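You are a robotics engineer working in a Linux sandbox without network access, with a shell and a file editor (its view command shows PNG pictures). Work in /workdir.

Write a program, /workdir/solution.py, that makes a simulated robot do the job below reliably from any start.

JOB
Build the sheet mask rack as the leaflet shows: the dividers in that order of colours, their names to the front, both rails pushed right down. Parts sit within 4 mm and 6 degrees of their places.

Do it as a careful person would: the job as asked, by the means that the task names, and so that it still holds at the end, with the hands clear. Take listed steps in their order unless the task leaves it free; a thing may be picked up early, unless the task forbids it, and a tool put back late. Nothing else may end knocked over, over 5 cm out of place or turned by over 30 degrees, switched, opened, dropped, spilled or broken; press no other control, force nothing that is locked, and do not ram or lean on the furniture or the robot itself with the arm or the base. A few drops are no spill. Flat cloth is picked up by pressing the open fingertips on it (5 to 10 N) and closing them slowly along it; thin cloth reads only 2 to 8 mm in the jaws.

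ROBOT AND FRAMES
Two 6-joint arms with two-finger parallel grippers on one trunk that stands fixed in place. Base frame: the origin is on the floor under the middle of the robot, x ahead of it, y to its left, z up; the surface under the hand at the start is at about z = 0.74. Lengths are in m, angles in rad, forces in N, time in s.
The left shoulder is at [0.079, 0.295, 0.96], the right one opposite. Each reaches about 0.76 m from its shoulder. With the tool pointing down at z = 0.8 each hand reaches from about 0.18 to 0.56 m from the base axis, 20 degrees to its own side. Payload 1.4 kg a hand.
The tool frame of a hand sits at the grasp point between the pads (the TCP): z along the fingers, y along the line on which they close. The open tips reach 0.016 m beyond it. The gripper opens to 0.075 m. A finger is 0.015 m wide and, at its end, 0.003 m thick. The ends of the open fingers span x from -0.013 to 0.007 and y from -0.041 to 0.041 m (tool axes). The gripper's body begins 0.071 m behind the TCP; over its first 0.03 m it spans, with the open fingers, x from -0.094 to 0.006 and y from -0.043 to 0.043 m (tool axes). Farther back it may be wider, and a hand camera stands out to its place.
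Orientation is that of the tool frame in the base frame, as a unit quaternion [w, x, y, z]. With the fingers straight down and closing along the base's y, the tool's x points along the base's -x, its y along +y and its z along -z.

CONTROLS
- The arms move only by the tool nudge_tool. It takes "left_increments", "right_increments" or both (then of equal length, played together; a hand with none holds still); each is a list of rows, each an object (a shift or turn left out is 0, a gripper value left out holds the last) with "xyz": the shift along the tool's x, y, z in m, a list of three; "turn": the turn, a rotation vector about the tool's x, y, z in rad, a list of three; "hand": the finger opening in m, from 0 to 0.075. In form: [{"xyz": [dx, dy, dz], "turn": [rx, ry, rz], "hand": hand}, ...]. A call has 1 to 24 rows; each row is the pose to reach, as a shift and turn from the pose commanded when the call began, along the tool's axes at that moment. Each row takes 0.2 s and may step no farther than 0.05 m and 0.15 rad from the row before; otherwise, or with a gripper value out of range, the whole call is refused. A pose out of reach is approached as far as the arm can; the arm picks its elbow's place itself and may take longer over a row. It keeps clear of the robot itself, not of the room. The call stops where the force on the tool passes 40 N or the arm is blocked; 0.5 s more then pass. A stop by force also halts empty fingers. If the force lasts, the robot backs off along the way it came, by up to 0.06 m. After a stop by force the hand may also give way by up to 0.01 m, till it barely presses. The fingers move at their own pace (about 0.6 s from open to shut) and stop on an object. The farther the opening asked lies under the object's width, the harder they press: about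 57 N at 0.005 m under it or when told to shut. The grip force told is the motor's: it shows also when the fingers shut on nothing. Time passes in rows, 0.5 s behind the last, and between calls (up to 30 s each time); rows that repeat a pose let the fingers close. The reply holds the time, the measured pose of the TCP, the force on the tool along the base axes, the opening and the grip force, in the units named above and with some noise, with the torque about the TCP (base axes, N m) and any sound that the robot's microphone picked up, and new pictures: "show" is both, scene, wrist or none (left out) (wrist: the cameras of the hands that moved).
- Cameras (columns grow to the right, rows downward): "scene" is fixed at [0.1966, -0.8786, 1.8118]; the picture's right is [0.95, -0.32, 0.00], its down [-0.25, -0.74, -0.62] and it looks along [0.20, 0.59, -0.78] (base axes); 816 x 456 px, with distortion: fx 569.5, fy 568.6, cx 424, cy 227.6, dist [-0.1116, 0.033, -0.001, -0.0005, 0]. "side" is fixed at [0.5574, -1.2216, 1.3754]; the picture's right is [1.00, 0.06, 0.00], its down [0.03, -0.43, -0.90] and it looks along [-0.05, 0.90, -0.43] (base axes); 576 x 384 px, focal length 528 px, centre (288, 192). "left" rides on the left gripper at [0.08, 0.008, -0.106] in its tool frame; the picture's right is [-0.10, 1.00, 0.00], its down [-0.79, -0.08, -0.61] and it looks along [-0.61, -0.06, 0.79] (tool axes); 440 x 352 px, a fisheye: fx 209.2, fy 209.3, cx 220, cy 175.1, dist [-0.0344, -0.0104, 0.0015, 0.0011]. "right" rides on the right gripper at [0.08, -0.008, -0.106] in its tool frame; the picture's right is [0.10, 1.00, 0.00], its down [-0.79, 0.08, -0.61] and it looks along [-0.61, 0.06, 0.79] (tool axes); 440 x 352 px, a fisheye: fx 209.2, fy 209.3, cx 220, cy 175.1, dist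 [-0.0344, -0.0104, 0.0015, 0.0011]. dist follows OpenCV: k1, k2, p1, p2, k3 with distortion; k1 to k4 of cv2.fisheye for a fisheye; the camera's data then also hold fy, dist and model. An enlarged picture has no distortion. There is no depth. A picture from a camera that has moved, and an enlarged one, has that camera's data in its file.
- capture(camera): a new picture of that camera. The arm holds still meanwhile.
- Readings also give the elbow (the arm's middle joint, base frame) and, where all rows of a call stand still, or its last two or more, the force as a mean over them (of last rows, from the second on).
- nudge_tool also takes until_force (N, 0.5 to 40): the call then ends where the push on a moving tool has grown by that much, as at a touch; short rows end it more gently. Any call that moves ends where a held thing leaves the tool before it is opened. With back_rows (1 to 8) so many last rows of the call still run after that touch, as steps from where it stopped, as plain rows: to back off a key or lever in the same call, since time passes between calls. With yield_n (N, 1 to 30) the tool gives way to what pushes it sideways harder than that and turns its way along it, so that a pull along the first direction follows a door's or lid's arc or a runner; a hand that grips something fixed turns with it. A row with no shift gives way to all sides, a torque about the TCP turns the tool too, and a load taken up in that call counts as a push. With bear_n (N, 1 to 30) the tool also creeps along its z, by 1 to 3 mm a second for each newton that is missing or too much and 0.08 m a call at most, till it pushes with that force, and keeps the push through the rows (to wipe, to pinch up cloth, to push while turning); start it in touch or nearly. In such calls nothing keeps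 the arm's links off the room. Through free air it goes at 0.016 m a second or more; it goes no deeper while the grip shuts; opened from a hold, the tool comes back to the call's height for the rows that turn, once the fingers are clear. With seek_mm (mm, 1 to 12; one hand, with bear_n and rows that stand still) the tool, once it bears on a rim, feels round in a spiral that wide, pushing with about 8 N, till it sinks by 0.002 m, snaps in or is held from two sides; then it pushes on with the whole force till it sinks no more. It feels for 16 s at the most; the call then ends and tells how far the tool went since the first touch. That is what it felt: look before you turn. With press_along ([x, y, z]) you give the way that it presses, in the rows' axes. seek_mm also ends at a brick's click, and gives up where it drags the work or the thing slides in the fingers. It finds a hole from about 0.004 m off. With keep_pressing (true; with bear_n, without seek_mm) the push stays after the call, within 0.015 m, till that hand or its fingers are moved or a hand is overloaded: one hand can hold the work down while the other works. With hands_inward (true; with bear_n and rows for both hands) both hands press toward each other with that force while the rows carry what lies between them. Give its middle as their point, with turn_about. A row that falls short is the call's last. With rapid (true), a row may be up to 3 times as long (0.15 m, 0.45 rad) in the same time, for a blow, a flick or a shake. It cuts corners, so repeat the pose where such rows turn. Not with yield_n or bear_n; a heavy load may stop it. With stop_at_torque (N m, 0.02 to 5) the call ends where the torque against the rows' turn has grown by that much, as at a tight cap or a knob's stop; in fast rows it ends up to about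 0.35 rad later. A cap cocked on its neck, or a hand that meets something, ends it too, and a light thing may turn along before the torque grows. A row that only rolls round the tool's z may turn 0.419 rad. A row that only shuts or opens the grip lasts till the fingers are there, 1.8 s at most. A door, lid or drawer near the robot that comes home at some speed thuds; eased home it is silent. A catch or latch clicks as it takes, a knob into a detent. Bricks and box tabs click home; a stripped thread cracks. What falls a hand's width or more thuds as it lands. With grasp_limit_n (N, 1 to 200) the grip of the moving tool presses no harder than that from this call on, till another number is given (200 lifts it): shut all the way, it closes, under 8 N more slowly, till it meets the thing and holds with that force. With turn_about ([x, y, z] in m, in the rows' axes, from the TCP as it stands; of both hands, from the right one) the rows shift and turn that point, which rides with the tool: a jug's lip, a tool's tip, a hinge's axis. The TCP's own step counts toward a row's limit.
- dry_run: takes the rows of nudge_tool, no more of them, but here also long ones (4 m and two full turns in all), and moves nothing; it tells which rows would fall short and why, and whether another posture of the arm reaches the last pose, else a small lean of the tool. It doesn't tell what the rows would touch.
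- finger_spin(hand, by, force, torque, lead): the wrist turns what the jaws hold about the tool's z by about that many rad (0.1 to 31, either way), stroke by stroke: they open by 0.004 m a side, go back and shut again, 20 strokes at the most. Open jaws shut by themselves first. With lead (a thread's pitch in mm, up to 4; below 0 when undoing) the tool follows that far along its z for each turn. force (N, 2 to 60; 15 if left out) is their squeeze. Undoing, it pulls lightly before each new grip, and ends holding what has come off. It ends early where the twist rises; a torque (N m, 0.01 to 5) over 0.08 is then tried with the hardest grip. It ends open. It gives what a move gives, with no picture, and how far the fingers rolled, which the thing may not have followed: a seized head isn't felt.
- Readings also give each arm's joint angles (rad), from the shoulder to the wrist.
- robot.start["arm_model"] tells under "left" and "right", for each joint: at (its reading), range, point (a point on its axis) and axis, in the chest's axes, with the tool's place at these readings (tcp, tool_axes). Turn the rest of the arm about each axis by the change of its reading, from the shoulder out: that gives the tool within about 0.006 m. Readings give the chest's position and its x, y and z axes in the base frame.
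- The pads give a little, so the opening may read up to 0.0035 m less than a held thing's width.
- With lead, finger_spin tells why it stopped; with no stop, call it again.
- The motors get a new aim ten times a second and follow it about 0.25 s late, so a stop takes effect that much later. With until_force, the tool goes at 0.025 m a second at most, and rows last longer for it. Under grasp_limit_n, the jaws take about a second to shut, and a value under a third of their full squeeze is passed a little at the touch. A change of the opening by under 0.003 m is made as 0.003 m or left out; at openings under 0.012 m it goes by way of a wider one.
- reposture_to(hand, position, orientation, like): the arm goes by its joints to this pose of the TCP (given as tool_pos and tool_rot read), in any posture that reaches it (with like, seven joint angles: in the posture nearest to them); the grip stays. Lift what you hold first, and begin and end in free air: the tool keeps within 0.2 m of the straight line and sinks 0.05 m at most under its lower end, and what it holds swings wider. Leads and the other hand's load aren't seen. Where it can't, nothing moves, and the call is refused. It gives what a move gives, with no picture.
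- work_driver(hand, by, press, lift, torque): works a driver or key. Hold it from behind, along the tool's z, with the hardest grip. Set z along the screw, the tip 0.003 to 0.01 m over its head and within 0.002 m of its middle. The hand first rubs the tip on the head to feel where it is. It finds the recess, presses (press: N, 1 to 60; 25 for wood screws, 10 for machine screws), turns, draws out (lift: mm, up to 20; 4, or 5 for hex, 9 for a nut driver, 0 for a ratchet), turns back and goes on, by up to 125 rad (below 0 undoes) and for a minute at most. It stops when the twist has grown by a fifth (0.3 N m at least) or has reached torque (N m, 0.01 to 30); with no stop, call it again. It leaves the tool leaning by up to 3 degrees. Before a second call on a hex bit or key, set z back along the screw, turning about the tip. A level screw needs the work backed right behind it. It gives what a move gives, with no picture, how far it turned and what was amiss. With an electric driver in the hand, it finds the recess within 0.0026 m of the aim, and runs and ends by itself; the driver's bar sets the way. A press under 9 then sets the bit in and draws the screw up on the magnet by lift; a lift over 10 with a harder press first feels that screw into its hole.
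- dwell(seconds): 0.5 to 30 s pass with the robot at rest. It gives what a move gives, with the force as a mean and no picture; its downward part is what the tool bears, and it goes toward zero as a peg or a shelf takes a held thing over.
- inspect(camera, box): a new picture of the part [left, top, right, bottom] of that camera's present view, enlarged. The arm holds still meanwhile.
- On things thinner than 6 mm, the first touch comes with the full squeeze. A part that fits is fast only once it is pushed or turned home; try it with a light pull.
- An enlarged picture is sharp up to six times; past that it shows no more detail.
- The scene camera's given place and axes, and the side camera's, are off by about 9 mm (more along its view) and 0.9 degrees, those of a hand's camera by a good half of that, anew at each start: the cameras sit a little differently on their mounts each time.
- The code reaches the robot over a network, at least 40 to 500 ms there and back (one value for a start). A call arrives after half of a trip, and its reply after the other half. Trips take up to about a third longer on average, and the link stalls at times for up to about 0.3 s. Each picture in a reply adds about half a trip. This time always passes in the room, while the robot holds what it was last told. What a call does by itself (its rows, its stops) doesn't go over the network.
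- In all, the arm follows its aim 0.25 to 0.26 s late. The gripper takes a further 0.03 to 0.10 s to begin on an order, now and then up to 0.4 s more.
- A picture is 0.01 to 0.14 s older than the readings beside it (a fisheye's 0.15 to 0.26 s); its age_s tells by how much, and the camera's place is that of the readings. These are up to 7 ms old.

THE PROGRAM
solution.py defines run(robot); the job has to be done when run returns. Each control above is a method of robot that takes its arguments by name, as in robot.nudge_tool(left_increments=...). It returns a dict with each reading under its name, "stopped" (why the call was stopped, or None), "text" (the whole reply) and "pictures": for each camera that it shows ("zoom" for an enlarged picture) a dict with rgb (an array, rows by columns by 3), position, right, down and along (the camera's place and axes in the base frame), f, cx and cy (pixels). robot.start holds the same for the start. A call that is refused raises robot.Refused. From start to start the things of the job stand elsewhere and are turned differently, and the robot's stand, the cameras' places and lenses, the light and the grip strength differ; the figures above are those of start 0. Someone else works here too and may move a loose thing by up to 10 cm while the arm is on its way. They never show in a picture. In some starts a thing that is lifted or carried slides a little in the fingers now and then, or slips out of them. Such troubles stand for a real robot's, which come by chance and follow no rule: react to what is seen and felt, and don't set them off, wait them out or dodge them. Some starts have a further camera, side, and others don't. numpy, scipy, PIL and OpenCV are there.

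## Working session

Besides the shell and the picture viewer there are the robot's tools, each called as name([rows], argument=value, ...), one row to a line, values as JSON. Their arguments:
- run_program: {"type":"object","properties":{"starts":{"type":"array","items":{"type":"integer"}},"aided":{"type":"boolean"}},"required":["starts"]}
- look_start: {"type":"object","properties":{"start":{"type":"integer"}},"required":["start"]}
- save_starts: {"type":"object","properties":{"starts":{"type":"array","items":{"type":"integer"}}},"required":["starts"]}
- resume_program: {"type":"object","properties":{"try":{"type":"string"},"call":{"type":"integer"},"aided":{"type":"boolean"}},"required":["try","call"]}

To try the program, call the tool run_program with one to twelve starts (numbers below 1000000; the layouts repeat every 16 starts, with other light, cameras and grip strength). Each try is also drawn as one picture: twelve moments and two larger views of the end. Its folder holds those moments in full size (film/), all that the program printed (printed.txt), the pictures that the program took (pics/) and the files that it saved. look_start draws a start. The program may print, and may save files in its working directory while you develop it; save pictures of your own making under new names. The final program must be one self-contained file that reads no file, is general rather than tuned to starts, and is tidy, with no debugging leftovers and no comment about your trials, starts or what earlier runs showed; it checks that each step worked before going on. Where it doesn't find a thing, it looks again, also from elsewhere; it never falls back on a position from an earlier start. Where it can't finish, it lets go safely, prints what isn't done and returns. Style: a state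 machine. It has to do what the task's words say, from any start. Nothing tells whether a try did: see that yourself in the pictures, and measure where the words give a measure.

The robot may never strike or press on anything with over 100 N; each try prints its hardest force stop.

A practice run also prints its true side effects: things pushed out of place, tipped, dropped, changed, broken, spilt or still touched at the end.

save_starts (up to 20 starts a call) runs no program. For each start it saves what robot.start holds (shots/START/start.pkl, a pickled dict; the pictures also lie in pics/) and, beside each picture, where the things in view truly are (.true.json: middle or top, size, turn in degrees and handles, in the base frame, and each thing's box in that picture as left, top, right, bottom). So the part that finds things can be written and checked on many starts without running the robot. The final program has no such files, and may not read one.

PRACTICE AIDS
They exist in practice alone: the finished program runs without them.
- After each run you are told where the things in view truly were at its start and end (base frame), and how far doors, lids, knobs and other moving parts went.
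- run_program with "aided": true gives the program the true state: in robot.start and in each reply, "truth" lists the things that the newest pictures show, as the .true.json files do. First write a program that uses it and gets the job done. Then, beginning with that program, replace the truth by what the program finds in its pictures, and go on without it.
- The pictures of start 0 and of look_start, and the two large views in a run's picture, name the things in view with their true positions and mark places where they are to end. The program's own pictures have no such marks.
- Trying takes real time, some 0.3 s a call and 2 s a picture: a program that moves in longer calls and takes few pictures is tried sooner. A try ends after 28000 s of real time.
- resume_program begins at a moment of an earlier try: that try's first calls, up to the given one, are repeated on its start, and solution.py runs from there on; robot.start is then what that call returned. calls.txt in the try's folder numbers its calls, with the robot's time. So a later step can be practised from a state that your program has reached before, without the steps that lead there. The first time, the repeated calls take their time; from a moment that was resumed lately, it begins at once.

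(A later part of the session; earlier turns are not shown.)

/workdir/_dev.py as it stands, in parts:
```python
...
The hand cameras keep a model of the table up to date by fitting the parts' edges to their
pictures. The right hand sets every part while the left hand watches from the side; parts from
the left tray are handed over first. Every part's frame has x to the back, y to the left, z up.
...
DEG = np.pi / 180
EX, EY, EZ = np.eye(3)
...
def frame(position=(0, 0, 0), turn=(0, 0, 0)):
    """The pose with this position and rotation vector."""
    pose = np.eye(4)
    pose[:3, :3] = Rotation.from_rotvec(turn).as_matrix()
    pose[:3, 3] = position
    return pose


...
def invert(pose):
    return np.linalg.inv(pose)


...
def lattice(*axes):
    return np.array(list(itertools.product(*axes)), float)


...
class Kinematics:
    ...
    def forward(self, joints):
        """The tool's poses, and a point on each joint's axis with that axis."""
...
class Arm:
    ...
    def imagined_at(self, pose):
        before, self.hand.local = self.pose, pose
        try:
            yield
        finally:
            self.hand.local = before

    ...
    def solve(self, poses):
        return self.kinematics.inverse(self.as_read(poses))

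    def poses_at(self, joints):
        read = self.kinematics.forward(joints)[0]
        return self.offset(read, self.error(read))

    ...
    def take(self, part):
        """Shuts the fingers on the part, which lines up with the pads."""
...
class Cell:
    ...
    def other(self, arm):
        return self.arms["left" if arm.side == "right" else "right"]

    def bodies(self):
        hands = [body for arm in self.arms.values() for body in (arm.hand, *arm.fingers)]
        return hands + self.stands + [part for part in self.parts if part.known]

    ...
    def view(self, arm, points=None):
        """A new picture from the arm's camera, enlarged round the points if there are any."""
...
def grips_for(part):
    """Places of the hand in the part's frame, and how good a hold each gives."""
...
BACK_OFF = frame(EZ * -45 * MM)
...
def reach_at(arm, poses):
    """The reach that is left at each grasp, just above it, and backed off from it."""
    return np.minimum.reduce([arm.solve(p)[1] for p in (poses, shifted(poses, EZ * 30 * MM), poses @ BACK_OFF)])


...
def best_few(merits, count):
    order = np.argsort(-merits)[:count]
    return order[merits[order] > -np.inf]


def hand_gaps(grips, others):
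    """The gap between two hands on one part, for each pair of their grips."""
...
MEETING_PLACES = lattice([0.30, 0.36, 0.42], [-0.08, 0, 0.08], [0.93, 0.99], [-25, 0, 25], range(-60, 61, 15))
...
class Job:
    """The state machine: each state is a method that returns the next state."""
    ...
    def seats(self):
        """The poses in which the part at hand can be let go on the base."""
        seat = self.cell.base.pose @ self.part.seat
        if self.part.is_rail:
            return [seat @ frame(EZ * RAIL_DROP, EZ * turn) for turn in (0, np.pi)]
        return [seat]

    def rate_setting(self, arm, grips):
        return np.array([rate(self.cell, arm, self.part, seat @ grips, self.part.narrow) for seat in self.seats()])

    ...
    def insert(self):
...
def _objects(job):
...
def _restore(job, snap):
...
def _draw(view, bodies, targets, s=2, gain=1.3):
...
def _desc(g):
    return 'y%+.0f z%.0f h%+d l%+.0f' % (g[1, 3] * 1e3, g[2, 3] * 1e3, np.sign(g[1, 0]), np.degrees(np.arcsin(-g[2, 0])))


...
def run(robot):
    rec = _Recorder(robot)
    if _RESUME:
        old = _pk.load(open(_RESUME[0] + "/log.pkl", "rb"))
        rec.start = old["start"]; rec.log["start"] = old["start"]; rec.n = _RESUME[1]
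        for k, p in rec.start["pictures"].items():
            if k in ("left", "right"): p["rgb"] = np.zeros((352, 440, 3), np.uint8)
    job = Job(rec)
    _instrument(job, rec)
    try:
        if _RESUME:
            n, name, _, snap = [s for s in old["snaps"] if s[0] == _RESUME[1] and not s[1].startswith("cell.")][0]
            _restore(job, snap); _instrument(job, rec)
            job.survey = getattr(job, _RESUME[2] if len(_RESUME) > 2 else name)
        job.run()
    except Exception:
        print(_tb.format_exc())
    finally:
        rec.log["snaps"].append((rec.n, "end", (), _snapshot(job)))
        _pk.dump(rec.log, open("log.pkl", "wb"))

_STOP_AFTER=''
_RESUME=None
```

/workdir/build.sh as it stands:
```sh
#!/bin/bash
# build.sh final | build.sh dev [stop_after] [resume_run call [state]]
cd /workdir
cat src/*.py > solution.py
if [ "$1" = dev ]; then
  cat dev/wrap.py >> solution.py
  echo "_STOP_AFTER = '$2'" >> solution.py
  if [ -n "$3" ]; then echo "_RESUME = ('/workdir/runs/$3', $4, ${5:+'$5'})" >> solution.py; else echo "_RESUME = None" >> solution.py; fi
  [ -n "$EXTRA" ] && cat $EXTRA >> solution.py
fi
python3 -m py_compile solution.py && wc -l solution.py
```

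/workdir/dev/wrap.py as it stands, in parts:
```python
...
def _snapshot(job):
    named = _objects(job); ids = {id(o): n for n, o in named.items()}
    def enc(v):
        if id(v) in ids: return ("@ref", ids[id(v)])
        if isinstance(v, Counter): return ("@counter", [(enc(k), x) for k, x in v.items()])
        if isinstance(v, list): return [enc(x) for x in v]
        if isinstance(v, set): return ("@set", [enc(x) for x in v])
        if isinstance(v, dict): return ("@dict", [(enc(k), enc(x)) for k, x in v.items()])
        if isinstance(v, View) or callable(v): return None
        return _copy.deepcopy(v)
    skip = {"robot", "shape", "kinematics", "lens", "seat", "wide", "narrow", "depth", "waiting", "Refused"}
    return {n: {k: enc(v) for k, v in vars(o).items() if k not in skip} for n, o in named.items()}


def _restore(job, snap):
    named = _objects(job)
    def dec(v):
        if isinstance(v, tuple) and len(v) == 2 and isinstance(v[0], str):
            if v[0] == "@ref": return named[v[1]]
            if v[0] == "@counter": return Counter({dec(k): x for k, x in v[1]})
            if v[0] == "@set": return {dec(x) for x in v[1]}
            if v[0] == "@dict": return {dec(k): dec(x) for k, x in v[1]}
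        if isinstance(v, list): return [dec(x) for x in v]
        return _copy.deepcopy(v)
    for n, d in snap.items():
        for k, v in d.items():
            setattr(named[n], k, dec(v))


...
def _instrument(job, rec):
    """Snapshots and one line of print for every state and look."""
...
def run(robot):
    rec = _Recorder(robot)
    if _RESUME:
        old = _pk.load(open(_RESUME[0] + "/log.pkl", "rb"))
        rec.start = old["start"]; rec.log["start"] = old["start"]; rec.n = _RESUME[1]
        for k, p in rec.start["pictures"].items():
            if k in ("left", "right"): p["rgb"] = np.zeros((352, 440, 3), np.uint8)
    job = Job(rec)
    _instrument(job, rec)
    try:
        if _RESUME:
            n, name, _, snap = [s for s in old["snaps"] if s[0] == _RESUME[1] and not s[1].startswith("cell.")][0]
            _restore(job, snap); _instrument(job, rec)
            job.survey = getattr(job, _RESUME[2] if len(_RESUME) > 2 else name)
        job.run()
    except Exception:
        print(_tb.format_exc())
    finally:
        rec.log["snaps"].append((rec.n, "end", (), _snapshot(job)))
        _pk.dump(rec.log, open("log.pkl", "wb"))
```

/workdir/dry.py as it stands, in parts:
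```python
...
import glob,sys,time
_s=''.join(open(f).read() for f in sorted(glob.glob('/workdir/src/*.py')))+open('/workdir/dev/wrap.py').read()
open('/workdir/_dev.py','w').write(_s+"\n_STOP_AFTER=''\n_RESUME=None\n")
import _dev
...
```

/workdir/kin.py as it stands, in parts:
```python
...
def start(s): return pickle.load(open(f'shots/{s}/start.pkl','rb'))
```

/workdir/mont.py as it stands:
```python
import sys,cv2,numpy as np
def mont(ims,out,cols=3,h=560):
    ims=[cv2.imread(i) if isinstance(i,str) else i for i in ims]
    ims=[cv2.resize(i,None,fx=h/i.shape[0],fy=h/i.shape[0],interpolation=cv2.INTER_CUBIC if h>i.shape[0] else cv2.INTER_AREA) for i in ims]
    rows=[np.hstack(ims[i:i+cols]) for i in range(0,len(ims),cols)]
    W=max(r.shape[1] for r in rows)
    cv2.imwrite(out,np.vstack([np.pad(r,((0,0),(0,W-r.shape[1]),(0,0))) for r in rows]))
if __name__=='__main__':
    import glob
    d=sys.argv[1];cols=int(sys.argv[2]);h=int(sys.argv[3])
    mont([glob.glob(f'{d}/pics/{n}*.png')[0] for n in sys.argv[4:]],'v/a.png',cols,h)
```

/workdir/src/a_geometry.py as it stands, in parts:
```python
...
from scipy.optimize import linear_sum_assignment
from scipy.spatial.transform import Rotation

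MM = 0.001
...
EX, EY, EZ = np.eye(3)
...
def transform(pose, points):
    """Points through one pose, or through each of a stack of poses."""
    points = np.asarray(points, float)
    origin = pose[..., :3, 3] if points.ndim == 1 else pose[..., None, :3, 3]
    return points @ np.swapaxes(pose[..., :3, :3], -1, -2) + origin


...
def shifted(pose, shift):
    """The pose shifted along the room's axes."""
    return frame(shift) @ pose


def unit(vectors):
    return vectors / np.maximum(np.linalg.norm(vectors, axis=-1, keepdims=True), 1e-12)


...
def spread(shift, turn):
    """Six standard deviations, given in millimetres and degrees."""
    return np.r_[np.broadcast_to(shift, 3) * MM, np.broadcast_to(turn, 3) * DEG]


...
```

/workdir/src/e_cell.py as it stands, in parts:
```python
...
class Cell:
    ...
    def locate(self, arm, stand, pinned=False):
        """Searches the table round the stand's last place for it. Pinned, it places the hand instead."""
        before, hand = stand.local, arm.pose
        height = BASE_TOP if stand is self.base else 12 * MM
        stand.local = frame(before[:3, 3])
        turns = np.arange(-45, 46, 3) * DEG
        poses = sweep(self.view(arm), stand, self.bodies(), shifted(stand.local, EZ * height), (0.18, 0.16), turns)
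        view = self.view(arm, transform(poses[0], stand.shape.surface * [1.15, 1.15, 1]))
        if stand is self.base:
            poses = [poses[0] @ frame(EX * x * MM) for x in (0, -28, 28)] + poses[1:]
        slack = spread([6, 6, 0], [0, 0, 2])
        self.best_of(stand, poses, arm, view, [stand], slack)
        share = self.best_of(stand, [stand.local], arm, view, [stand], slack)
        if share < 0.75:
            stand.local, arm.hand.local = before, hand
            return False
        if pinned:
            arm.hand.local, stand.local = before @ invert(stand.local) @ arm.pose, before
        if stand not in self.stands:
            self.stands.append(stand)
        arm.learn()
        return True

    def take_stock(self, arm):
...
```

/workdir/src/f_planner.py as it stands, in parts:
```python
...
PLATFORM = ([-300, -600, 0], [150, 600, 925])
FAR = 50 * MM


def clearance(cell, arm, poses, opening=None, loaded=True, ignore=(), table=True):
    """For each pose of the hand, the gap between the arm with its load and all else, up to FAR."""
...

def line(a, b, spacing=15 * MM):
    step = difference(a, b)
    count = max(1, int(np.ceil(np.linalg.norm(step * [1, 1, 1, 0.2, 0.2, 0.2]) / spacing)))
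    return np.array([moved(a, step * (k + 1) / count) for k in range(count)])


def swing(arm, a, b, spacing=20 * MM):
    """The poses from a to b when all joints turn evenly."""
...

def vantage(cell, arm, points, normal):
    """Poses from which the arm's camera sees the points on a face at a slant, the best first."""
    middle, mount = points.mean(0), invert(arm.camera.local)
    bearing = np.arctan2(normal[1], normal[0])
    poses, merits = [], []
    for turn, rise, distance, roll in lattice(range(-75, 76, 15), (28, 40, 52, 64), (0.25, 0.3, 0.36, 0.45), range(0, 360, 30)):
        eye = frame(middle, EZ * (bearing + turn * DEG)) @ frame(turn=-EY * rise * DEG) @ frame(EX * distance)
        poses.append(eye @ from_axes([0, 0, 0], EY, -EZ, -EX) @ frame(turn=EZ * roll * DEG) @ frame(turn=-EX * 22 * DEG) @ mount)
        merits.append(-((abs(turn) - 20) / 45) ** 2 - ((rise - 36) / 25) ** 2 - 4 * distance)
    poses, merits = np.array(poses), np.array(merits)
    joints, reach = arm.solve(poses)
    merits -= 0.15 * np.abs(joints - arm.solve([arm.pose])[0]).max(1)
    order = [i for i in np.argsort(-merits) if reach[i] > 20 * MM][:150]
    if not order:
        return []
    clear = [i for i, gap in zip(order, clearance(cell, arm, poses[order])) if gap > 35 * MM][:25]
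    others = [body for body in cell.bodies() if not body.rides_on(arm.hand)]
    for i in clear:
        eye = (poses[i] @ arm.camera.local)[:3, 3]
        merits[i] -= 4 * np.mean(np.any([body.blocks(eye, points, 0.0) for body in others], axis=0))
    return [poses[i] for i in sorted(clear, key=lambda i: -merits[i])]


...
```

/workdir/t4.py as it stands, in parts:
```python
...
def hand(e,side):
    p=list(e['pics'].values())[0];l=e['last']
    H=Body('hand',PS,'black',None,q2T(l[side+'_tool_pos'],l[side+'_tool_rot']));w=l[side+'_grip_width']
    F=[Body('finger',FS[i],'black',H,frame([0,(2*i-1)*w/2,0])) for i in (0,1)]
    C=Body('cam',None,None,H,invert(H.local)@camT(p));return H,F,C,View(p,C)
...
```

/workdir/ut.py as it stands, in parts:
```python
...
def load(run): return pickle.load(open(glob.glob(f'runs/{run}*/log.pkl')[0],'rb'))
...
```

```bash
cd /workdir && python3 - <<'E'
p='src/f_planner.py'; s=open(p).read()
a=s.index('def line(a, b'); b=s.index('def vantage(')
s=s[:a]+'''def swing(arm, a, b, spacing=18 * MM):
    """The poses from a to b when all joints turn evenly."""
    (start, end), _ = arm.solve([a, b])
    probe = transform(arm.kinematics.forward(np.linspace(start, end, 9))[0], HAND_CORNERS)
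    length = np.linalg.norm(np.diff(probe, axis=0), axis=2).max(1).sum()
    return np.concatenate([arm.poses_at(np.linspace(start, end, int(length / spacing) + 2))[1:-1], [b]])


def detours(cell, arm, pose, count):
    """A few free poses round about this one, well spread."""
    inward = unit(np.r_[arm.kinematics.column - pose[:2, 3], 0])
    ways = [EZ, inward, unit(np.cross(pose[:3, 1], EZ))]
    shifts = lattice([0, 0.04, 0.08, 0.13, 0.19], [0, 0.05, 0.11], [-0.17, -0.08, 0, 0.08, 0.17]) @ ways
    shifts = np.vstack([shifts[1:], -0.05 * pose[:3, 2], -0.1 * pose[:3, 2]])
    poses = np.array([shifted(pose, shift) for shift in shifts])
    poses = poses[arm.solve(poses)[1] > 8 * MM]
    if not len(poses):
        return []
    places = poses[:, :3, 3] - pose[:3, 3]
    merits = clearance(cell, arm, poses) - 0.15 * np.linalg.norm(places * [1, 1, 0.4], axis=1)
    chosen = []
    for _ in range(min(count, len(poses))):
        chosen.append(merits.argmax())
        merits -= 0.06 * np.exp(-(np.linalg.norm(places - places[chosen[-1]], axis=1) / 0.06) ** 2)
    return list(poses[chosen])


def route(cell, arm, goal):
    """A way to the goal that keeps well clear of everything, by a lazy search over detours."""
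    least_gap = min(2 * MM, clearance(cell, arm, [arm.pose, goal]).min() - 0.5 * MM)
    least_reach = min(2 * MM, arm.solve([arm.pose])[1][0] - 1 * MM)

    def price(poses):
        gaps = clearance(cell, arm, poses)
        if (gaps < least_gap).any() or (arm.solve(poses)[1] < least_reach).any():
            return np.inf
        return len(poses) + 3 + (30 * (1 - gaps / FAR) ** 3).sum()

    direct = swing(arm, arm.pose, goal)
    if price(direct) < 2 * len(direct) + 3:
        return direct
    nodes = [arm.pose, goal]
    for pose, count in ((arm.pose, 6), (goal, 6), (direct[len(direct) // 2], 4)):
        nodes += detours(cell, arm, pose, count)
    corners = transform(np.array(nodes), HAND_CORNERS)
    steps = np.linalg.norm(corners[:, None] - corners, axis=3).max(2) / (18 * MM) + 3
    costs, ways = steps * (1 - np.eye(len(nodes))), {}
    while True:
        total, before = dijkstra(costs, indices=0, return_predecessors=True)
        if total[1] == np.inf:
            return None
        legs = [(before[1], 1)]
        while legs[0][0]:
            legs.insert(0, (before[legs[0][0]], legs[0][0]))
        if all(leg in ways for leg in legs):
            return np.concatenate([ways[leg] for leg in legs])
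        for a, b in legs:
            if (a, b) not in ways:
                ways[a, b] = swing(arm, nodes[a], nodes[b])
                costs[a, b] = price(ways[a, b])


'''+s[b:]
s=s.replace('''FAR = 50 * MM
''','''FAR = 50 * MM
HAND_CORNERS = np.array([(0, 0, 50), (100, 0, -120), (-96, 0, -64)]) * MM
''')
open(p,'w').write(s)
p='src/a_geometry.py'; s=open(p).read()
s=s.replace('''from scipy.spatial''','''from scipy.sparse.csgraph import dijkstra
from scipy.spatial''')
open(p,'w').write(s)
E
time python3 dry.py 0 2>&1 | tail -90 | grep -v "^inserted\|^released\|NEXT_PART\|ALIGN\|INSERT\|RELEASE"
```

```text
=== start 0
  0 t0 cpu1 SURVEY   
  2 t6 cpu1 PLAN back plate  
  2 t6 cpu1 PICK back plate right y+0 z86 h+1 l-0
  9 t21 cpu2 CARRY back plate right y+0 z86 h+1 l+0
  9 t21 cpu2 APPROACH back plate right y+0 z86 h+1 l+0
 17 t42 cpu4 PLAN olive divider right 
 17 t42 cpu5 PICK olive divider left y+30 z56 h-1 l-45
 26 t66 cpu6 CARRY olive divider left y+30 z56 h-1 l-45
 26 t66 cpu6 HAND_OVER olive divider left y+30 z56 h-1 l-45
 38 t96 cpu9 CARRY olive divider right y-45 z96 h-1 l+30
 38 t96 cpu9 APPROACH olive divider right y-45 z96 h-1 l+30
 45 t114 cpu10 PLAN cucumber divider right 
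 45 t114 cpu10 PICK cucumber divider right y+0 z76 h-1 l-0
 51 t125 cpu10 CARRY cucumber divider right y+0 z76 h-1 l-0
 51 t125 cpu10 APPROACH cucumber divider right y+0 z76 h-1 l-0
 61 t156 cpu13 PLAN blueberry divider right 
 61 t156 cpu13 PICK blueberry divider right y-45 z66 h-1 l+30
 70 t177 cpu15 CARRY blueberry divider right y-45 z66 h-1 l+30
 70 t177 cpu15 APPROACH blueberry divider right y-45 z66 h-1 l+30
 78 t199 cpu16 PLAN pomegranate divider right 
 78 t199 cpu17 PICK pomegranate divider right y-30 z66 h+1 l-0
 86 t219 cpu18 CARRY pomegranate divider right y-30 z66 h+1 l+0
 86 t219 cpu18 APPROACH pomegranate divider right y-30 z66 h+1 l+0
 95 t248 cpu19 PLAN honey divider right 
 95 t248 cpu19 PICK honey divider left y+0 z66 h+1 l+30
101 t263 cpu20 CARRY honey divider left y-0 z66 h+1 l+30
101 t263 cpu20 APPROACH honey divider left y-0 z66 h+1 l+30
110 t288 cpu22 PLAN aloe divider left 
110 t288 cpu22 PICK aloe divider right y+30 z66 h-1 l-15
117 t303 cpu23 CARRY aloe divider right y+30 z66 h-1 l-15
117 t303 cpu23 APPROACH aloe divider right y+30 z66 h-1 l-15
127 t333 cpu25 PLAN left rail right 
127 t333 cpu26 PICK left rail right y-44 z28 h-1 l+20
135 t353 cpu27 CARRY left rail right y-44 z28 h-1 l+20
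135 t353 cpu27 APPROACH left rail right y-44 z28 h-1 l+20
142 t371 cpu28 PLAN right rail right 
plan: no plan
real	0m29.427s
user	0m29.288s
sys	0m0.319s
```

```bash
cd /workdir && ./build.sh dev olive
```

```text
1584 solution.py
```

run_program(starts=[0], aided=true)

```text
start 0: the program ran to its end; ended at 78 s after 51 calls; force stops 0; side effects: file back is still touched; file olive is still touched; picture: runs/009_start0/film.png
truly, at the start (base frame, m): grooved base middle [0.45, -0.15, 0.751], turned -90.0 degrees; back plate middle [0.546, -0.382, 0.811], turned -90.0 degrees; olive divider middle [0.491, 0.122, 0.801], turned -90.0 degrees; cucumber divider middle [0.496, -0.382, 0.801], turned -90.0 degrees; blueberry divider middle [0.446, 0.122, 0.801], turned -90.0 degrees; pomegranate divider middle [0.408, -0.381, 0.795], turned -90.0 degrees; honey divider middle [0.538, 0.122, 0.795], turned -90.0 degrees; aloe divider middle [0.453, -0.382, 0.795], turned -90.0 degrees; notched rail middle [0.341, 0.122, 0.755], turned 0.0 degrees; notched rail middle [0.346, -0.381, 0.755], turned 0.0 degrees; left file tray middle [0.433, 0.122, 0.75], turned -90.0 degrees; right file tray middle [0.438, -0.381, 0.75], turned -90.0 degrees
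truly, at the end (base frame, m): grooved base middle [0.45, -0.15, 0.751], turned -90.0 degrees; back plate middle [0.532, -0.15, 0.815], turned -90.0 degrees; olive divider middle [0.493, 0.122, 0.828], turned -90.0 degrees; cucumber divider middle [0.496, -0.382, 0.801], turned -90.0 degrees; blueberry divider middle [0.446, 0.122, 0.801], turned -90.0 degrees; pomegranate divider middle [0.408, -0.381, 0.795], turned -90.0 degrees; honey divider middle [0.538, 0.122, 0.795], turned -90.0 degrees; aloe divider middle [0.453, -0.382, 0.795], turned -90.0 degrees; notched rail middle [0.341, 0.122, 0.755], turned 0.0 degrees; notched rail middle [0.346, -0.381, 0.755], turned 0.0 degrees; left file tray middle [0.433, 0.122, 0.75], turned -90.0 degrees; rack leaflet middle [0.756, -0.131, 0.873], turned -78.0 degrees; right file tray middle [0.438, -0.381, 0.75], turned -90.0 degrees
  0 t0 cpu0 SURVEY   
      2 calibrate ok
      4 locate ok base 47.2/2.0 Rhand 22.6/2.0 [r 484 0.95]
      6 locate ok Rtray 46.2/2.0 Rhand 0.9/0.5 [r 211 0.91]
      7 take_stock - Rhand 0.8/0.1
      9 calibrate ok
      11 locate ok Lhand 7.8/4.1 [l 390 0.98]
      13 locate ok Ltray 51.5/2.1 Lhand 1.2/0.4 [l 207 0.91]
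      14 take_stock - Lhand 1.9/0.5
 14 t11 cpu9 NEXT_PART   
 14 t11 cpu9 PLAN back plate  
 14 t11 cpu10 PICK back plate right y+30 z86 h+1 l-0
      18 look ok Rtray 1.2/0.0 Rhand 4.8/0.6 [r 550 0.95]
      20 look ok Rtray 1.6/0.3 Rhand 0.8/0.1 [r 412 0.95]
 24 t34 cpu11 CARRY back plate right y+29 z86 h+1 l-0
 24 t34 cpu11 APPROACH back plate right y+29 z86 h+1 l-0
 27 t47 cpu12 ALIGN back plate right y+29 z86 h+1 l-0
      29 look ok base 1.4/0.2 Rhand 4.6/1.3 Lhand 7.7/1.8 load 0.6/0.6 [l 306 0.98] (90 0.95) [r 449 0.96] (62 0.96) off [-27.19  -1.87  41.58  -0.77   1.26  -0.87]
      35 look ok base 0.3/0.0 Rhand 0.6/0.4 Lhand 0.1/0.2 load 1.2/0.3 [l 336 0.99] (83 0.91) [r 445 0.95] (62 0.92) off [-0.38 -0.21 16.63  0.15 -0.4   0.13]
 35 t52 cpu13 INSERT back plate right y+30 z86 h+1 l-0
      38 look ok base 0.4/0.0 Rhand 0.5/0.1 Lhand 0.4/0.2 load 0.8/0.1 [l 347 0.97] (57 0.89) [r 438 0.94] (43 0.86) off [ 0.08  0.12  0.03  0.14 -0.6   0.07]
inserted None [ 0.08  0.12  0.03  0.14 -0.6   0.07]
 38 t55 cpu13 RELEASE back plate right y+29 z86 h+1 l-0
      42 look ok base 0.6/0.0 Rhand 0.7/0.3 Lhand 0.3/0.1 [l 420 0.97] [r 542 0.95] off [ 0.06  0.49 -2.07 -0.05 -1.49 -0.2 ]
released [ 0.06  0.49 -2.07 -0.05 -1.49 -0.2 ]
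 42 t59 cpu14 NEXT_PART back plate right 
 42 t59 cpu14 PLAN olive divider right 
 42 t59 cpu14 PICK olive divider left y+30 z56 h-1 l-45
      46 look ok Ltray 1.8/0.1 Lhand 4.2/0.5 [l 595 0.97]
      48 look ok Ltray 0.4/0.1 Lhand 1.1/0.4 [l 488 0.97]
 51 t78 cpu16 CARRY olive divider left y+30 z56 h-1 l-45
 51 t78 cpu16 HAND_OVER olive divider left y+30 z56 h-1 l-45
hand_over: no place for the hands to meet
```

```bash
cd /workdir && cat > rp.py <<'E'
"""offline replay of looks. python3 rp.py RUN call... -> v/a.png with overlays of the re-run looks that contain those calls"""
import glob,sys,time,pickle,os
_s=''.join(open(f).read() for f in sorted(glob.glob('/workdir/src/*.py')))+open('/workdir/dev/wrap.py').read()
open('/workdir/_dev.py','w').write(_s+"\n_STOP_AFTER=''\n_RESUME=None\n")
import _dev
from _dev import *
from mont import mont
def rundir(r): return glob.glob(f'/workdir/runs/{r}*')[0]
class Replay:
    class Refused(Exception): pass
    def __init__(s,run):
        s.dir=rundir(run);s.log=pickle.load(open(s.dir+'/log.pkl','rb'));s.start=s.log['start'];s.n=0
        for k in('left','right'): s.start['pictures'][k]['rgb']=np.zeros((352,440,3),np.uint8)
        s.job=Job(s);s.cell=s.job.cell
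    def reply(s,n):
        name,kw,r=s.log['calls'][n];r=dict(r)
        if r.get('pictures'):
            r['pictures']={k:dict(p,rgb=cv2.imread(f'{s.dir}/pics/{n-s.log.get("offset",0):03d}_{k}.png')[:,:,::-1].copy()) for k,p in r['pictures'].items()}
        return r
    def __getattr__(s,name):
        def call(**kw):
            s.n+=1;assert s.log['calls'][s.n][0]==name,(s.n,name,s.log['calls'][s.n][0]);return s.reply(s.n)
        return call
    def at(s,n,looks=None):
        """the last snapshot taken before call n"""
        c=[x for x in s.log['snaps'] if x[0]<n and (looks is None or x[1].startswith('cell.')==looks)][-1]
        _dev._restore(s.job,c[3]);s.n=c[0];return c
    def relook(s,n):
        c=s.at(n,True);O=_dev._objects(s.job)
        dec=lambda v:[dec(x) for x in v] if isinstance(v,list) else O[v[1]] if isinstance(v,tuple) and v[0]=='@ref' else v
        a,k=c[2];views=[];view=s.cell.view
        def spy(*b,**c): views.append(view(*b,**c));return views[-1]
        s.cell.view=spy
        try: res=getattr(s.cell,c[1][5:])(*[dec(x) for x in a],**k)
        finally: del s.cell.view
        return c[1],res,views
    def overlay(s,v,**k):
        B=s.cell.bodies();return _dev._draw(v,B,[b for b in B if not isinstance(b.shape,PalmShape) and not (isinstance(b.shape,FingerShape) and b.parent is not v.camera.parent)],**k)
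if __name__=='__main__':
    R=Replay(sys.argv[1]);ims=[]
    for n in map(int,sys.argv[2:]):
        name,res,views=R.relook(n);print(n,name,bool(res))
        ims+=[R.overlay(v) for v in views]
    mont(ims,'/workdir/v/a.png',2 if len(ims)<5 else 3,760 if len(ims)<5 else 600)
E
python3 rp.py 009 35 38
```

```text
Traceback (most recent call last):
  File "/workdir/rp.py", line 42, in <module>
    name,res,views=R.relook(n);print(n,name,bool(res))
                   ~~~~~~~~^^^
  File "/workdir/rp.py", line 34, in relook
    try: res=getattr(s.cell,c[1][5:])(*[dec(x) for x in a],**k)
             ~~~~~~~~~~~~~~~~~~~~~~~~^^^^^^^^^^^^^^^^^^^^^^^^^^
TypeError: 'NoneType' object is not callable
```

View /workdir/v/a.png

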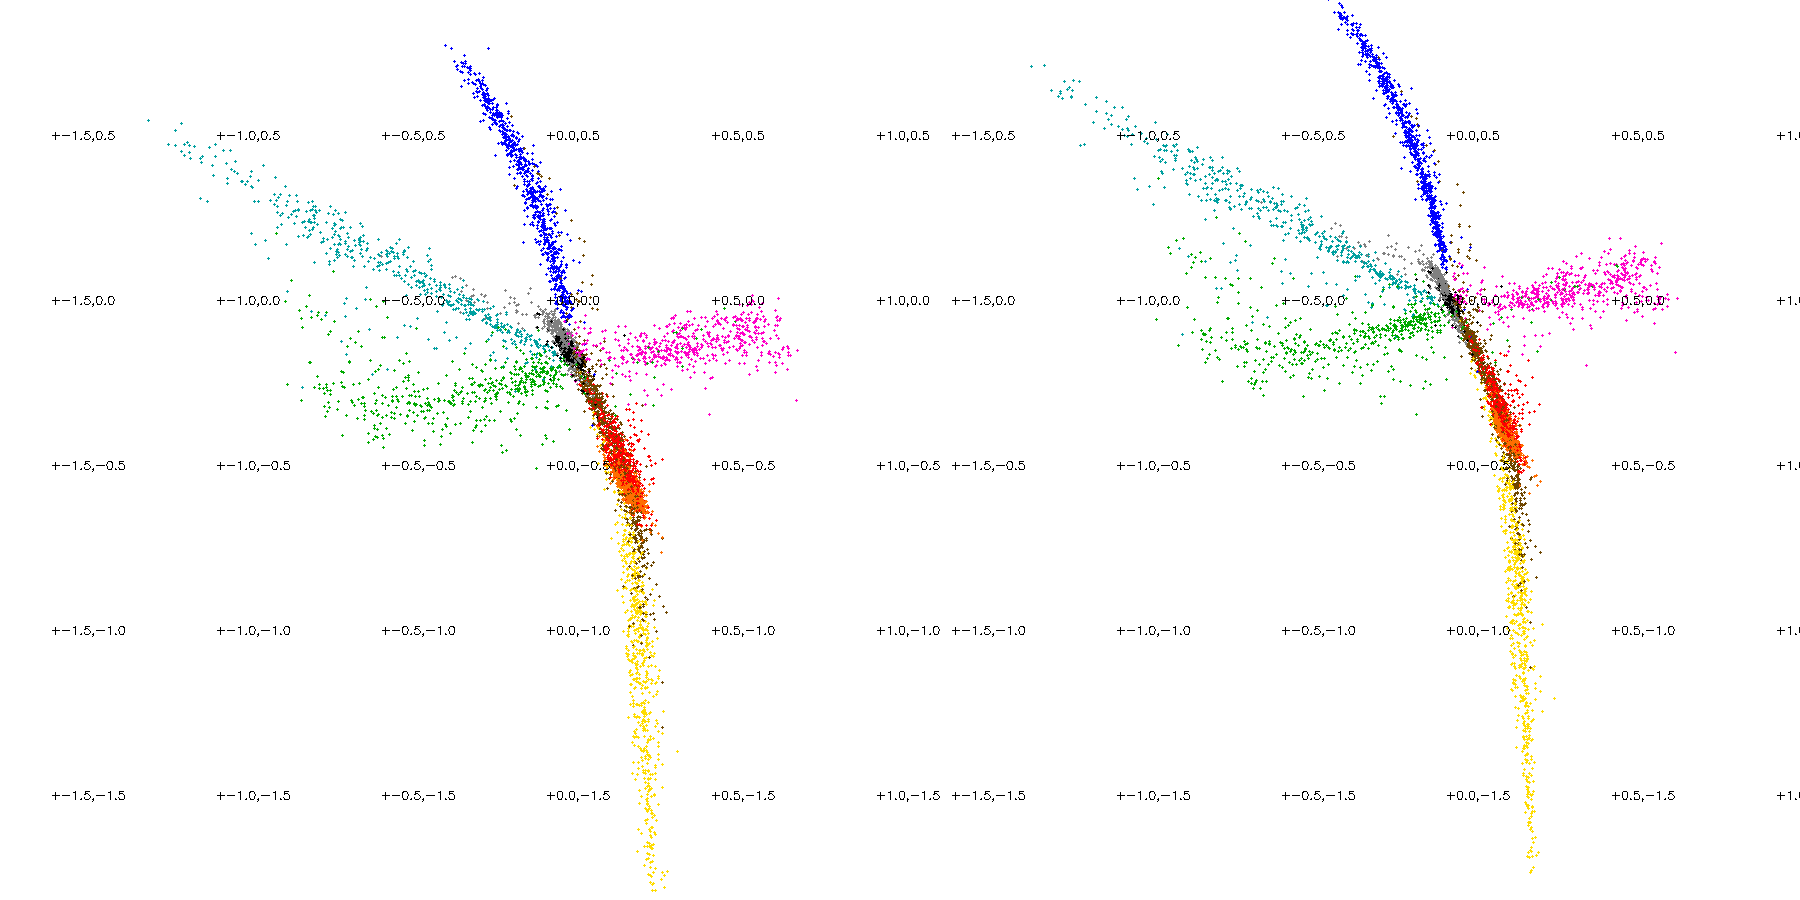

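```bash
cd /workdir && python3 - <<'E'
p='dev/wrap.py'; s=open(p).read()
s=s.replace("for k, v in vars(o).items() if k not in skip}","for k, v in vars(o).items() if k not in skip and not callable(v)}")
s=s.replace("            setattr(named[n], k, dec(v))","            if not callable(getattr(named[n], k, None)): setattr(named[n], k, dec(v))")
s=s.replace("_restore(job, snap); _instrument(job, rec)","_restore(job, snap)")
open(p,'w').write(s)
E
rm -f v/a.png; python3 rp.py 009 35 38
```

```text
[ WARN:0@0.473] global loadsave.cpp:275 findDecoder imread_('/workdir/runs/009_start0/pics/034_zoom.png'): can't open/read file: check file path/integrity
Traceback (most recent call last):
  File "/workdir/rp.py", line 42, in <module>
    name,res,views=R.relook(n);print(n,name,bool(res))
                   ~~~~~~~~^^^
  File "/workdir/rp.py", line 34, in relook
    try: res=getattr(s.cell,c[1][5:])(*[dec(x) for x in a],**k)
             ~~~~~~~~~~~~~~~~~~~~~~~~^^^^^^^^^^^^^^^^^^^^^^^^^^
  File "/workdir/_dev.py", line 936, in look
    views = [self.view(arm, focus) for arm in arms]
             ~~~~~~~~~^^^^^^^^^^^^
  File "/workdir/rp.py", line 32, in spy
    def spy(*b,**c): views.append(view(*b,**c));return views[-1]
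                                  ~~~~^^^^^^^^
  File "/workdir/_dev.py", line 840, in view
    return View(self.robot.inspect(camera=arm.side, box=box)["pictures"]["zoom"], arm.camera)
                ~~~~~~~~~~~~~~~~~~^^^^^^^^^^^^^^^^^^^^^^^^^^
  File "/workdir/rp.py", line 22, in call
    s.n+=1;assert s.log['calls'][s.n][0]==name,(s.n,name,s.log['calls'][s.n][0]);return s.reply(s.n)
                                                                                        ~~~~~~~^^^^^
  File "/workdir/rp.py", line 18, in reply
    r['pictures']={k:dict(p,rgb=cv2.imread(f'{s.dir}/pics/{n-s.log.get("offset",0):03d}_{k}.png')[:,:,::-1].copy()) for k,p in r['pictures'].items()}
                                ~~~~~~~~~~~~~~~~~~~~~~~~~~~~~~~~~~~~~~~~~~~~~~~~~~~~~~~~~~~~~~~~~^^^^^^^^^^
TypeError: 'NoneType' object is not subscriptable
```

View /workdir/v/a.png

```text
The path /workdir/v/a.png does not exist. Please provide a valid path.
```

```bash
cd /workdir && ls runs/009_start0/pics | tr '\n' ' '; cat runs/009_start0/calls.txt | tr '\n' ';'
```

```text
000_left.json 000_left.png 000_right.json 000_right.png 000_scene.json 000_scene.png 000_side.json 000_side.png 002_zoom.json 002_zoom.png 003_right.json 003_right.png 004_zoom.json 004_zoom.png 006_right.json 006_right.png 007_zoom.json 007_zoom.png 008_zoom.json 008_zoom.png 011_zoom.json 011_zoom.png 012_left.json 012_left.png 013_zoom.json 013_zoom.png 014_left.json 014_left.png 015_zoom.json 015_zoom.png 016_zoom.json 016_zoom.png 022_zoom.json 022_zoom.png 025_zoom.json 025_zoom.png 035_zoom.json 035_zoom.png 036_zoom.json 036_zoom.png 042_zoom.json 042_zoom.png 043_zoom.json 043_zoom.png 046_zoom.json 046_zoom.png 047_zoom.json 047_zoom.png 050_zoom.json 050_zoom.png 051_zoom.json 051_zoom.png 057_zoom.json 057_zoom.png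 060_zoom.json 060_zoom.png 1 3.5 s nudge_tool;2 3.6 s inspect;3 3.9 s capture;4 5.4 s inspect;5 6.3 s capture;6 8.0 s inspect;7 8.4 s inspect;8 11.0 s nudge_tool;9 11.1 s inspect;10 11.4 s capture;11 12.9 s inspect;12 13.7 s capture;13 15.5 s inspect;14 16.0 s inspect;15 18.3 s nudge_tool;16 23.4 s nudge_tool;17 26.1 s nudge_tool;18 26.3 s inspect;19 28.6 s nudge_tool;20 28.7 s inspect;21 30.1 s nudge_tool;22 31.1 s nudge_tool;23 32.5 s nudge_tool;24 34.2 s nudge_tool;25 39.1 s nudge_tool;26 44.5 s nudge_tool;27 47.0 s nudge_tool;28 47.1 s inspect;29 47.2 s inspect;30 49.2 s nudge_tool;31 50.2 s nudge_tool;32 51.2 s nudge_tool;33 52.3 s nudge_tool;34 52.5 s inspect;35 52.6 s inspect;36 55.3 s nudge_tool;37 55.4 s inspect;38 55.6 s inspect;39 57.3 s nudge_tool;40 59.1 s nudge_tool;41 59.2 s inspect;42 59.4 s inspect;43 62.1 s nudge_tool;44 67.3 s nudge_tool;45 71.1 s nudge_tool;46 71.2 s inspect;47 73.5 s nudge_tool;48 73.6 s inspect;49 75.1 s nudge_tool;50 76.5 s nudge_tool;51 78.2 s nudge_tool;
```

```bash
cd /workdir && python3 - <<'E'
p='rp.py'; s=open(p).read()
s=s.replace("""        s.job=Job(s);s.cell=s.job.cell
""","""        s.job=Job(s);s.cell=s.job.cell
        keys=[(n,k) for n,(_,_,r) in sorted(s.log['calls'].items()) for k in sorted(r.get('pictures') or {})]
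        files=sorted(glob.glob(s.dir+'/pics/*.png'),key=lambda f:(int(os.path.basename(f).split('_')[0]),f))
        s.files=dict(zip(keys,files[len(files)-len(keys):]))
""")
s=s.replace("""f'{s.dir}/pics/{n-s.log.get("offset",0):03d}_{k}.png'""","s.files[n,k]")
open(p,'w').write(s)
E
python3 rp.py 009 35 38
```

```text
35 cell.look True
38 cell.look True
```

View /workdir/v/a.png

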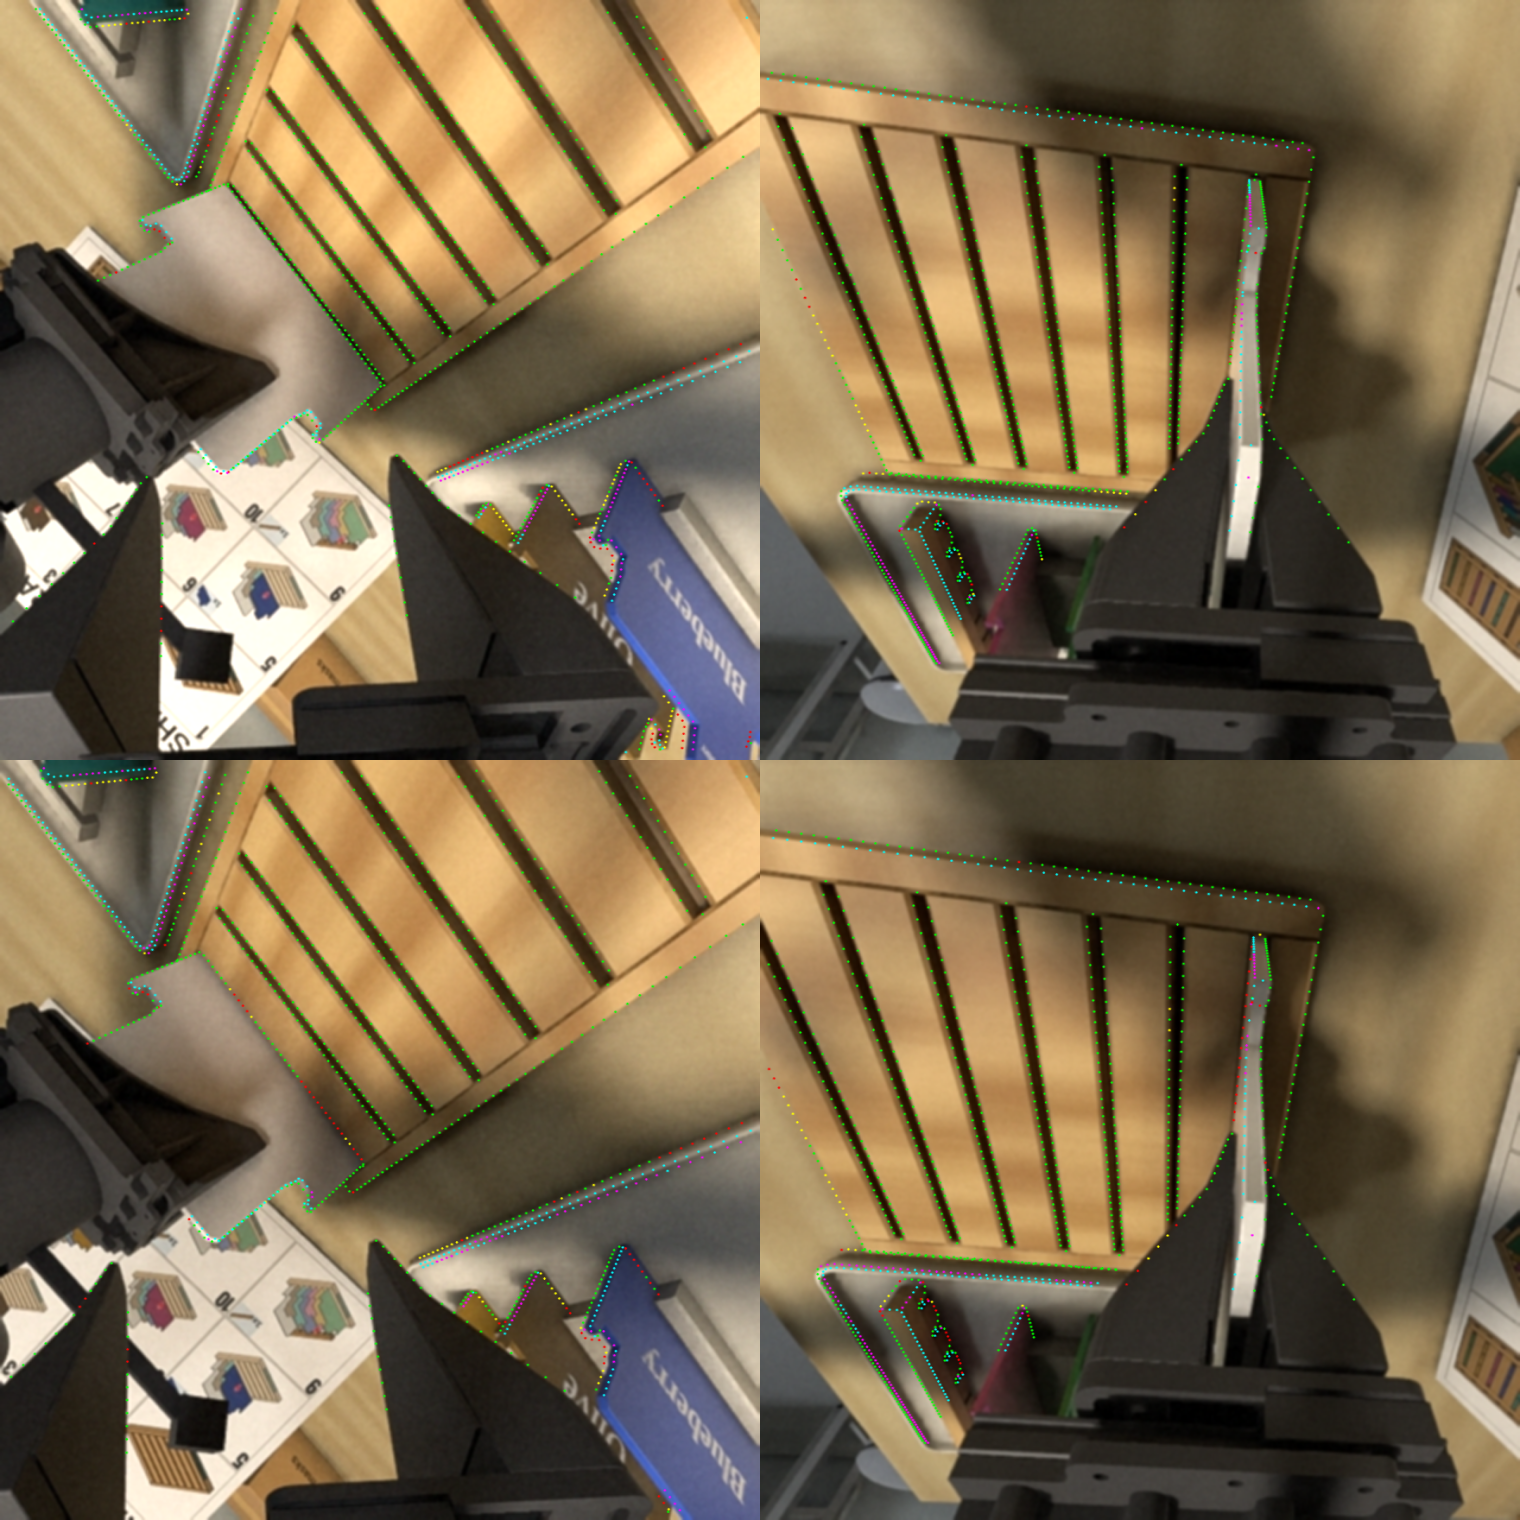

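```bash
cd /workdir && cat > t12.py <<'E'
from rp import *
R=Replay('009');print(R.at(52,False)[:2]);job=R.job;cell=R.cell;part=job.part;giver=job.arm;taker=cell.other(giver)
print(np.round(cell.base.pose[:3,3],4),[ (a.side,a.weights.round(1)) for a in cell.arms.values()])
grips,holds=grips_for(part);s=job.rate_setting(taker,grips).max(0);taking=holds+s
b=best_few(taking,60);g=hand_gaps(invert(part.local)[None],grips[b])[0]
for i,x in zip(b,g): print(_dev._desc(grips[i]),'%.2f %.2f gap %.0f'%(holds[i],s[i],x*1e3),'reach %.0f'%(reach_at(taker,job.seats()[0]@grips[i][None])[0]*1e3))
E
python3 t12.py
```

```text
(51, 'end')
[ 0.47 -0.16  0.74] [('right', array([-0.8, -0.2, -0.1,  0.2, -1.1,  0.4,  0. ,  0.4, -0. ,  0. , -0. ,  0. ,  1.4, -0.7,  0.1, -0.3, -0.1,  1.1])), ('left', array([-0.5,  0.3, -0.2,  1.3,  0.5,  0.2,  0. ,  0.2,  0.4,  0.9, -0.1,  0. ,  1.5, -1.2,  0.2,  1.3, -0.2,  0.3]))]Traceback (most recent call last):
  File "/workdir/t12.py", line 6, in <module>
    for i,x in zip(b,g): print(_dev._desc(grips[i]),'%.2f %.2f gap %.0f'%(holds[i],s[i],x*1e3),'reach %.0f'%(reach_at(taker,job.seats()[0]@grips[i][None])[0]*1e3))
                               ^^^^
NameError: name '_dev' is not defined
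```

```bash
cd /workdir && python3 - <<'E'
p='src/e_cell.py'; s=open(p).read()
s=s.replace('''        if pinned:
            arm.hand.local, stand.local = before @ invert(stand.local) @ arm.pose, before
''','''        if pinned:
            drift = stand.local @ invert(before)
        else:
            turn = Rotation.from_matrix(arm.pose[:3, :3] @ hand[:3, :3].T).as_rotvec()
            drift = frame(arm.pose[:3, 3] * [1, 1, 0], turn * EZ) @ frame(-hand[:3, 3] * [1, 1, 0])
        arm.hand.local, stand.local = invert(drift) @ arm.pose, invert(drift) @ stand.local
''')
open(p,'w').write(s)
E
sed -i 's/^from rp import \*/from rp import *\nimport _dev/' t12.py; python3 t12.py
```

```text
(51, 'end')
[ 0.47 -0.16  0.74] [('right', array([-0.8, -0.2, -0.1,  0.2, -1.1,  0.4,  0. ,  0.4, -0. ,  0. , -0. ,  0. ,  1.4, -0.7,  0.1, -0.3, -0.1,  1.1])), ('left', array([-0.5,  0.3, -0.2,  1.3,  0.5,  0.2,  0. ,  0.2,  0.4,  0.9, -0.1,  0. ,  1.5, -1.2,  0.2,  1.3, -0.2,  0.3]))]
y-45 z96 h+1 l-30 0.30 -0.78 gap 50 reach 70
y-45 z86 h+1 l-30 0.38 -0.93 gap 45 reach 73
```

```bash
cd /workdir && cat >> t12.py <<'E'
grip=invert(part.local);take=grips[b[0]]
places = np.array([frame(place[:3], EZ * place[3] * DEG) @ frame(turn=EX * place[4] * DEG) for place in MEETING_PLACES])
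rg,rt=reach_at(giver,places@grip),reach_at(taker,places@take)
for i in np.argsort(-np.minimum(rg,rt))[:10]:
    with giver.imagined_at(places[i]@grip):
        print(MEETING_PLACES[i],rg[i]*1e3,rt[i]*1e3,clearance(cell,taker,[places[i]@take,places[i]@take@BACK_OFF],ignore=[part])*1e3, giver.solve([places[i]@grip])[0],taker.solve([places[i]@take])[0])
E
python3 t12.py | tail -10
```

```text
[ 0.42  0.    0.99  0.   15.  ] 5.367916736867491 12.408911227937198 [50. 50.] [[0.41 0.34 1.32 1.2  1.06 2.01]] [[0.28 0.23 1.54 1.07 0.87 1.98]]
[ 0.42  0.    0.93  0.   15.  ] 5.041387059582854 12.29018058912957 [50. 50.] [[0.42 0.34 1.56 0.96 1.06 2.01]] [[0.28 0.25 1.76 0.84 0.87 1.98]]
[0.42 0.   0.93 0.   0.  ] 18.135561203411317 -5.960971785113283 [50. 50.] [[0.31 0.3  1.78 0.72 0.79 1.96]] [[0.41 0.32 1.46 1.12 1.14 2.05]]
[ 0.36  0.    0.99  0.   15.  ] -13.980655534646495 -7.053352705364495 [50. 50.] [[0.48 0.11 1.61 1.1  1.08 2.09]] [[0.34 0.   1.8  0.99 0.89 2.06]]
[ 0.36  0.    0.93  0.   15.  ] -14.390007596184411 -7.185968558869931 [50. 50.] [[0.49 0.12 1.84 0.87 1.08 2.09]] [[0.34 0.03 2.02 0.75 0.89 2.06]]
[ 0.42  0.    0.93  0.   30.  ] -14.958872841509589 17.817310158258334 [50. 50.] [[0.54 0.46 1.27 1.22 1.31 2.09]] [[0.18 0.28 1.98 0.53 0.6  1.96]]
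[0.42 0.   0.99 0.   0.  ] 18.493095168592163 -21.75693836214276 [50. 50.] [[0.31 0.26 1.59 0.95 0.79 1.96]] [[0.41 0.36 1.16 1.38 1.14 2.05]]
[0.36 0.   0.99 0.   0.  ] 0.7206060944859385 -27.361447082466178 [50. 50.] [[0.36 0.04 1.87 0.86 0.81 2.03]] [[0.49 0.13 1.46 1.27 1.16 2.14]]
[0.36 0.   0.93 0.   0.  ] 0.2249490933491985 -27.4665306866591 [50. 50.] [[0.36 0.09 2.06 0.61 0.81 2.03]] [[0.49 0.1  1.73 1.03 1.16 2.14]]
[ 0.36  0.    0.99  0.   30.  ] -35.934469901086665 -0.7676763872742007 [50. 50.] [[0.62 0.27 1.3  1.37 1.33 2.17]] [[ 0.22 -0.03  2.09  0.67  0.61  2.03]]
```

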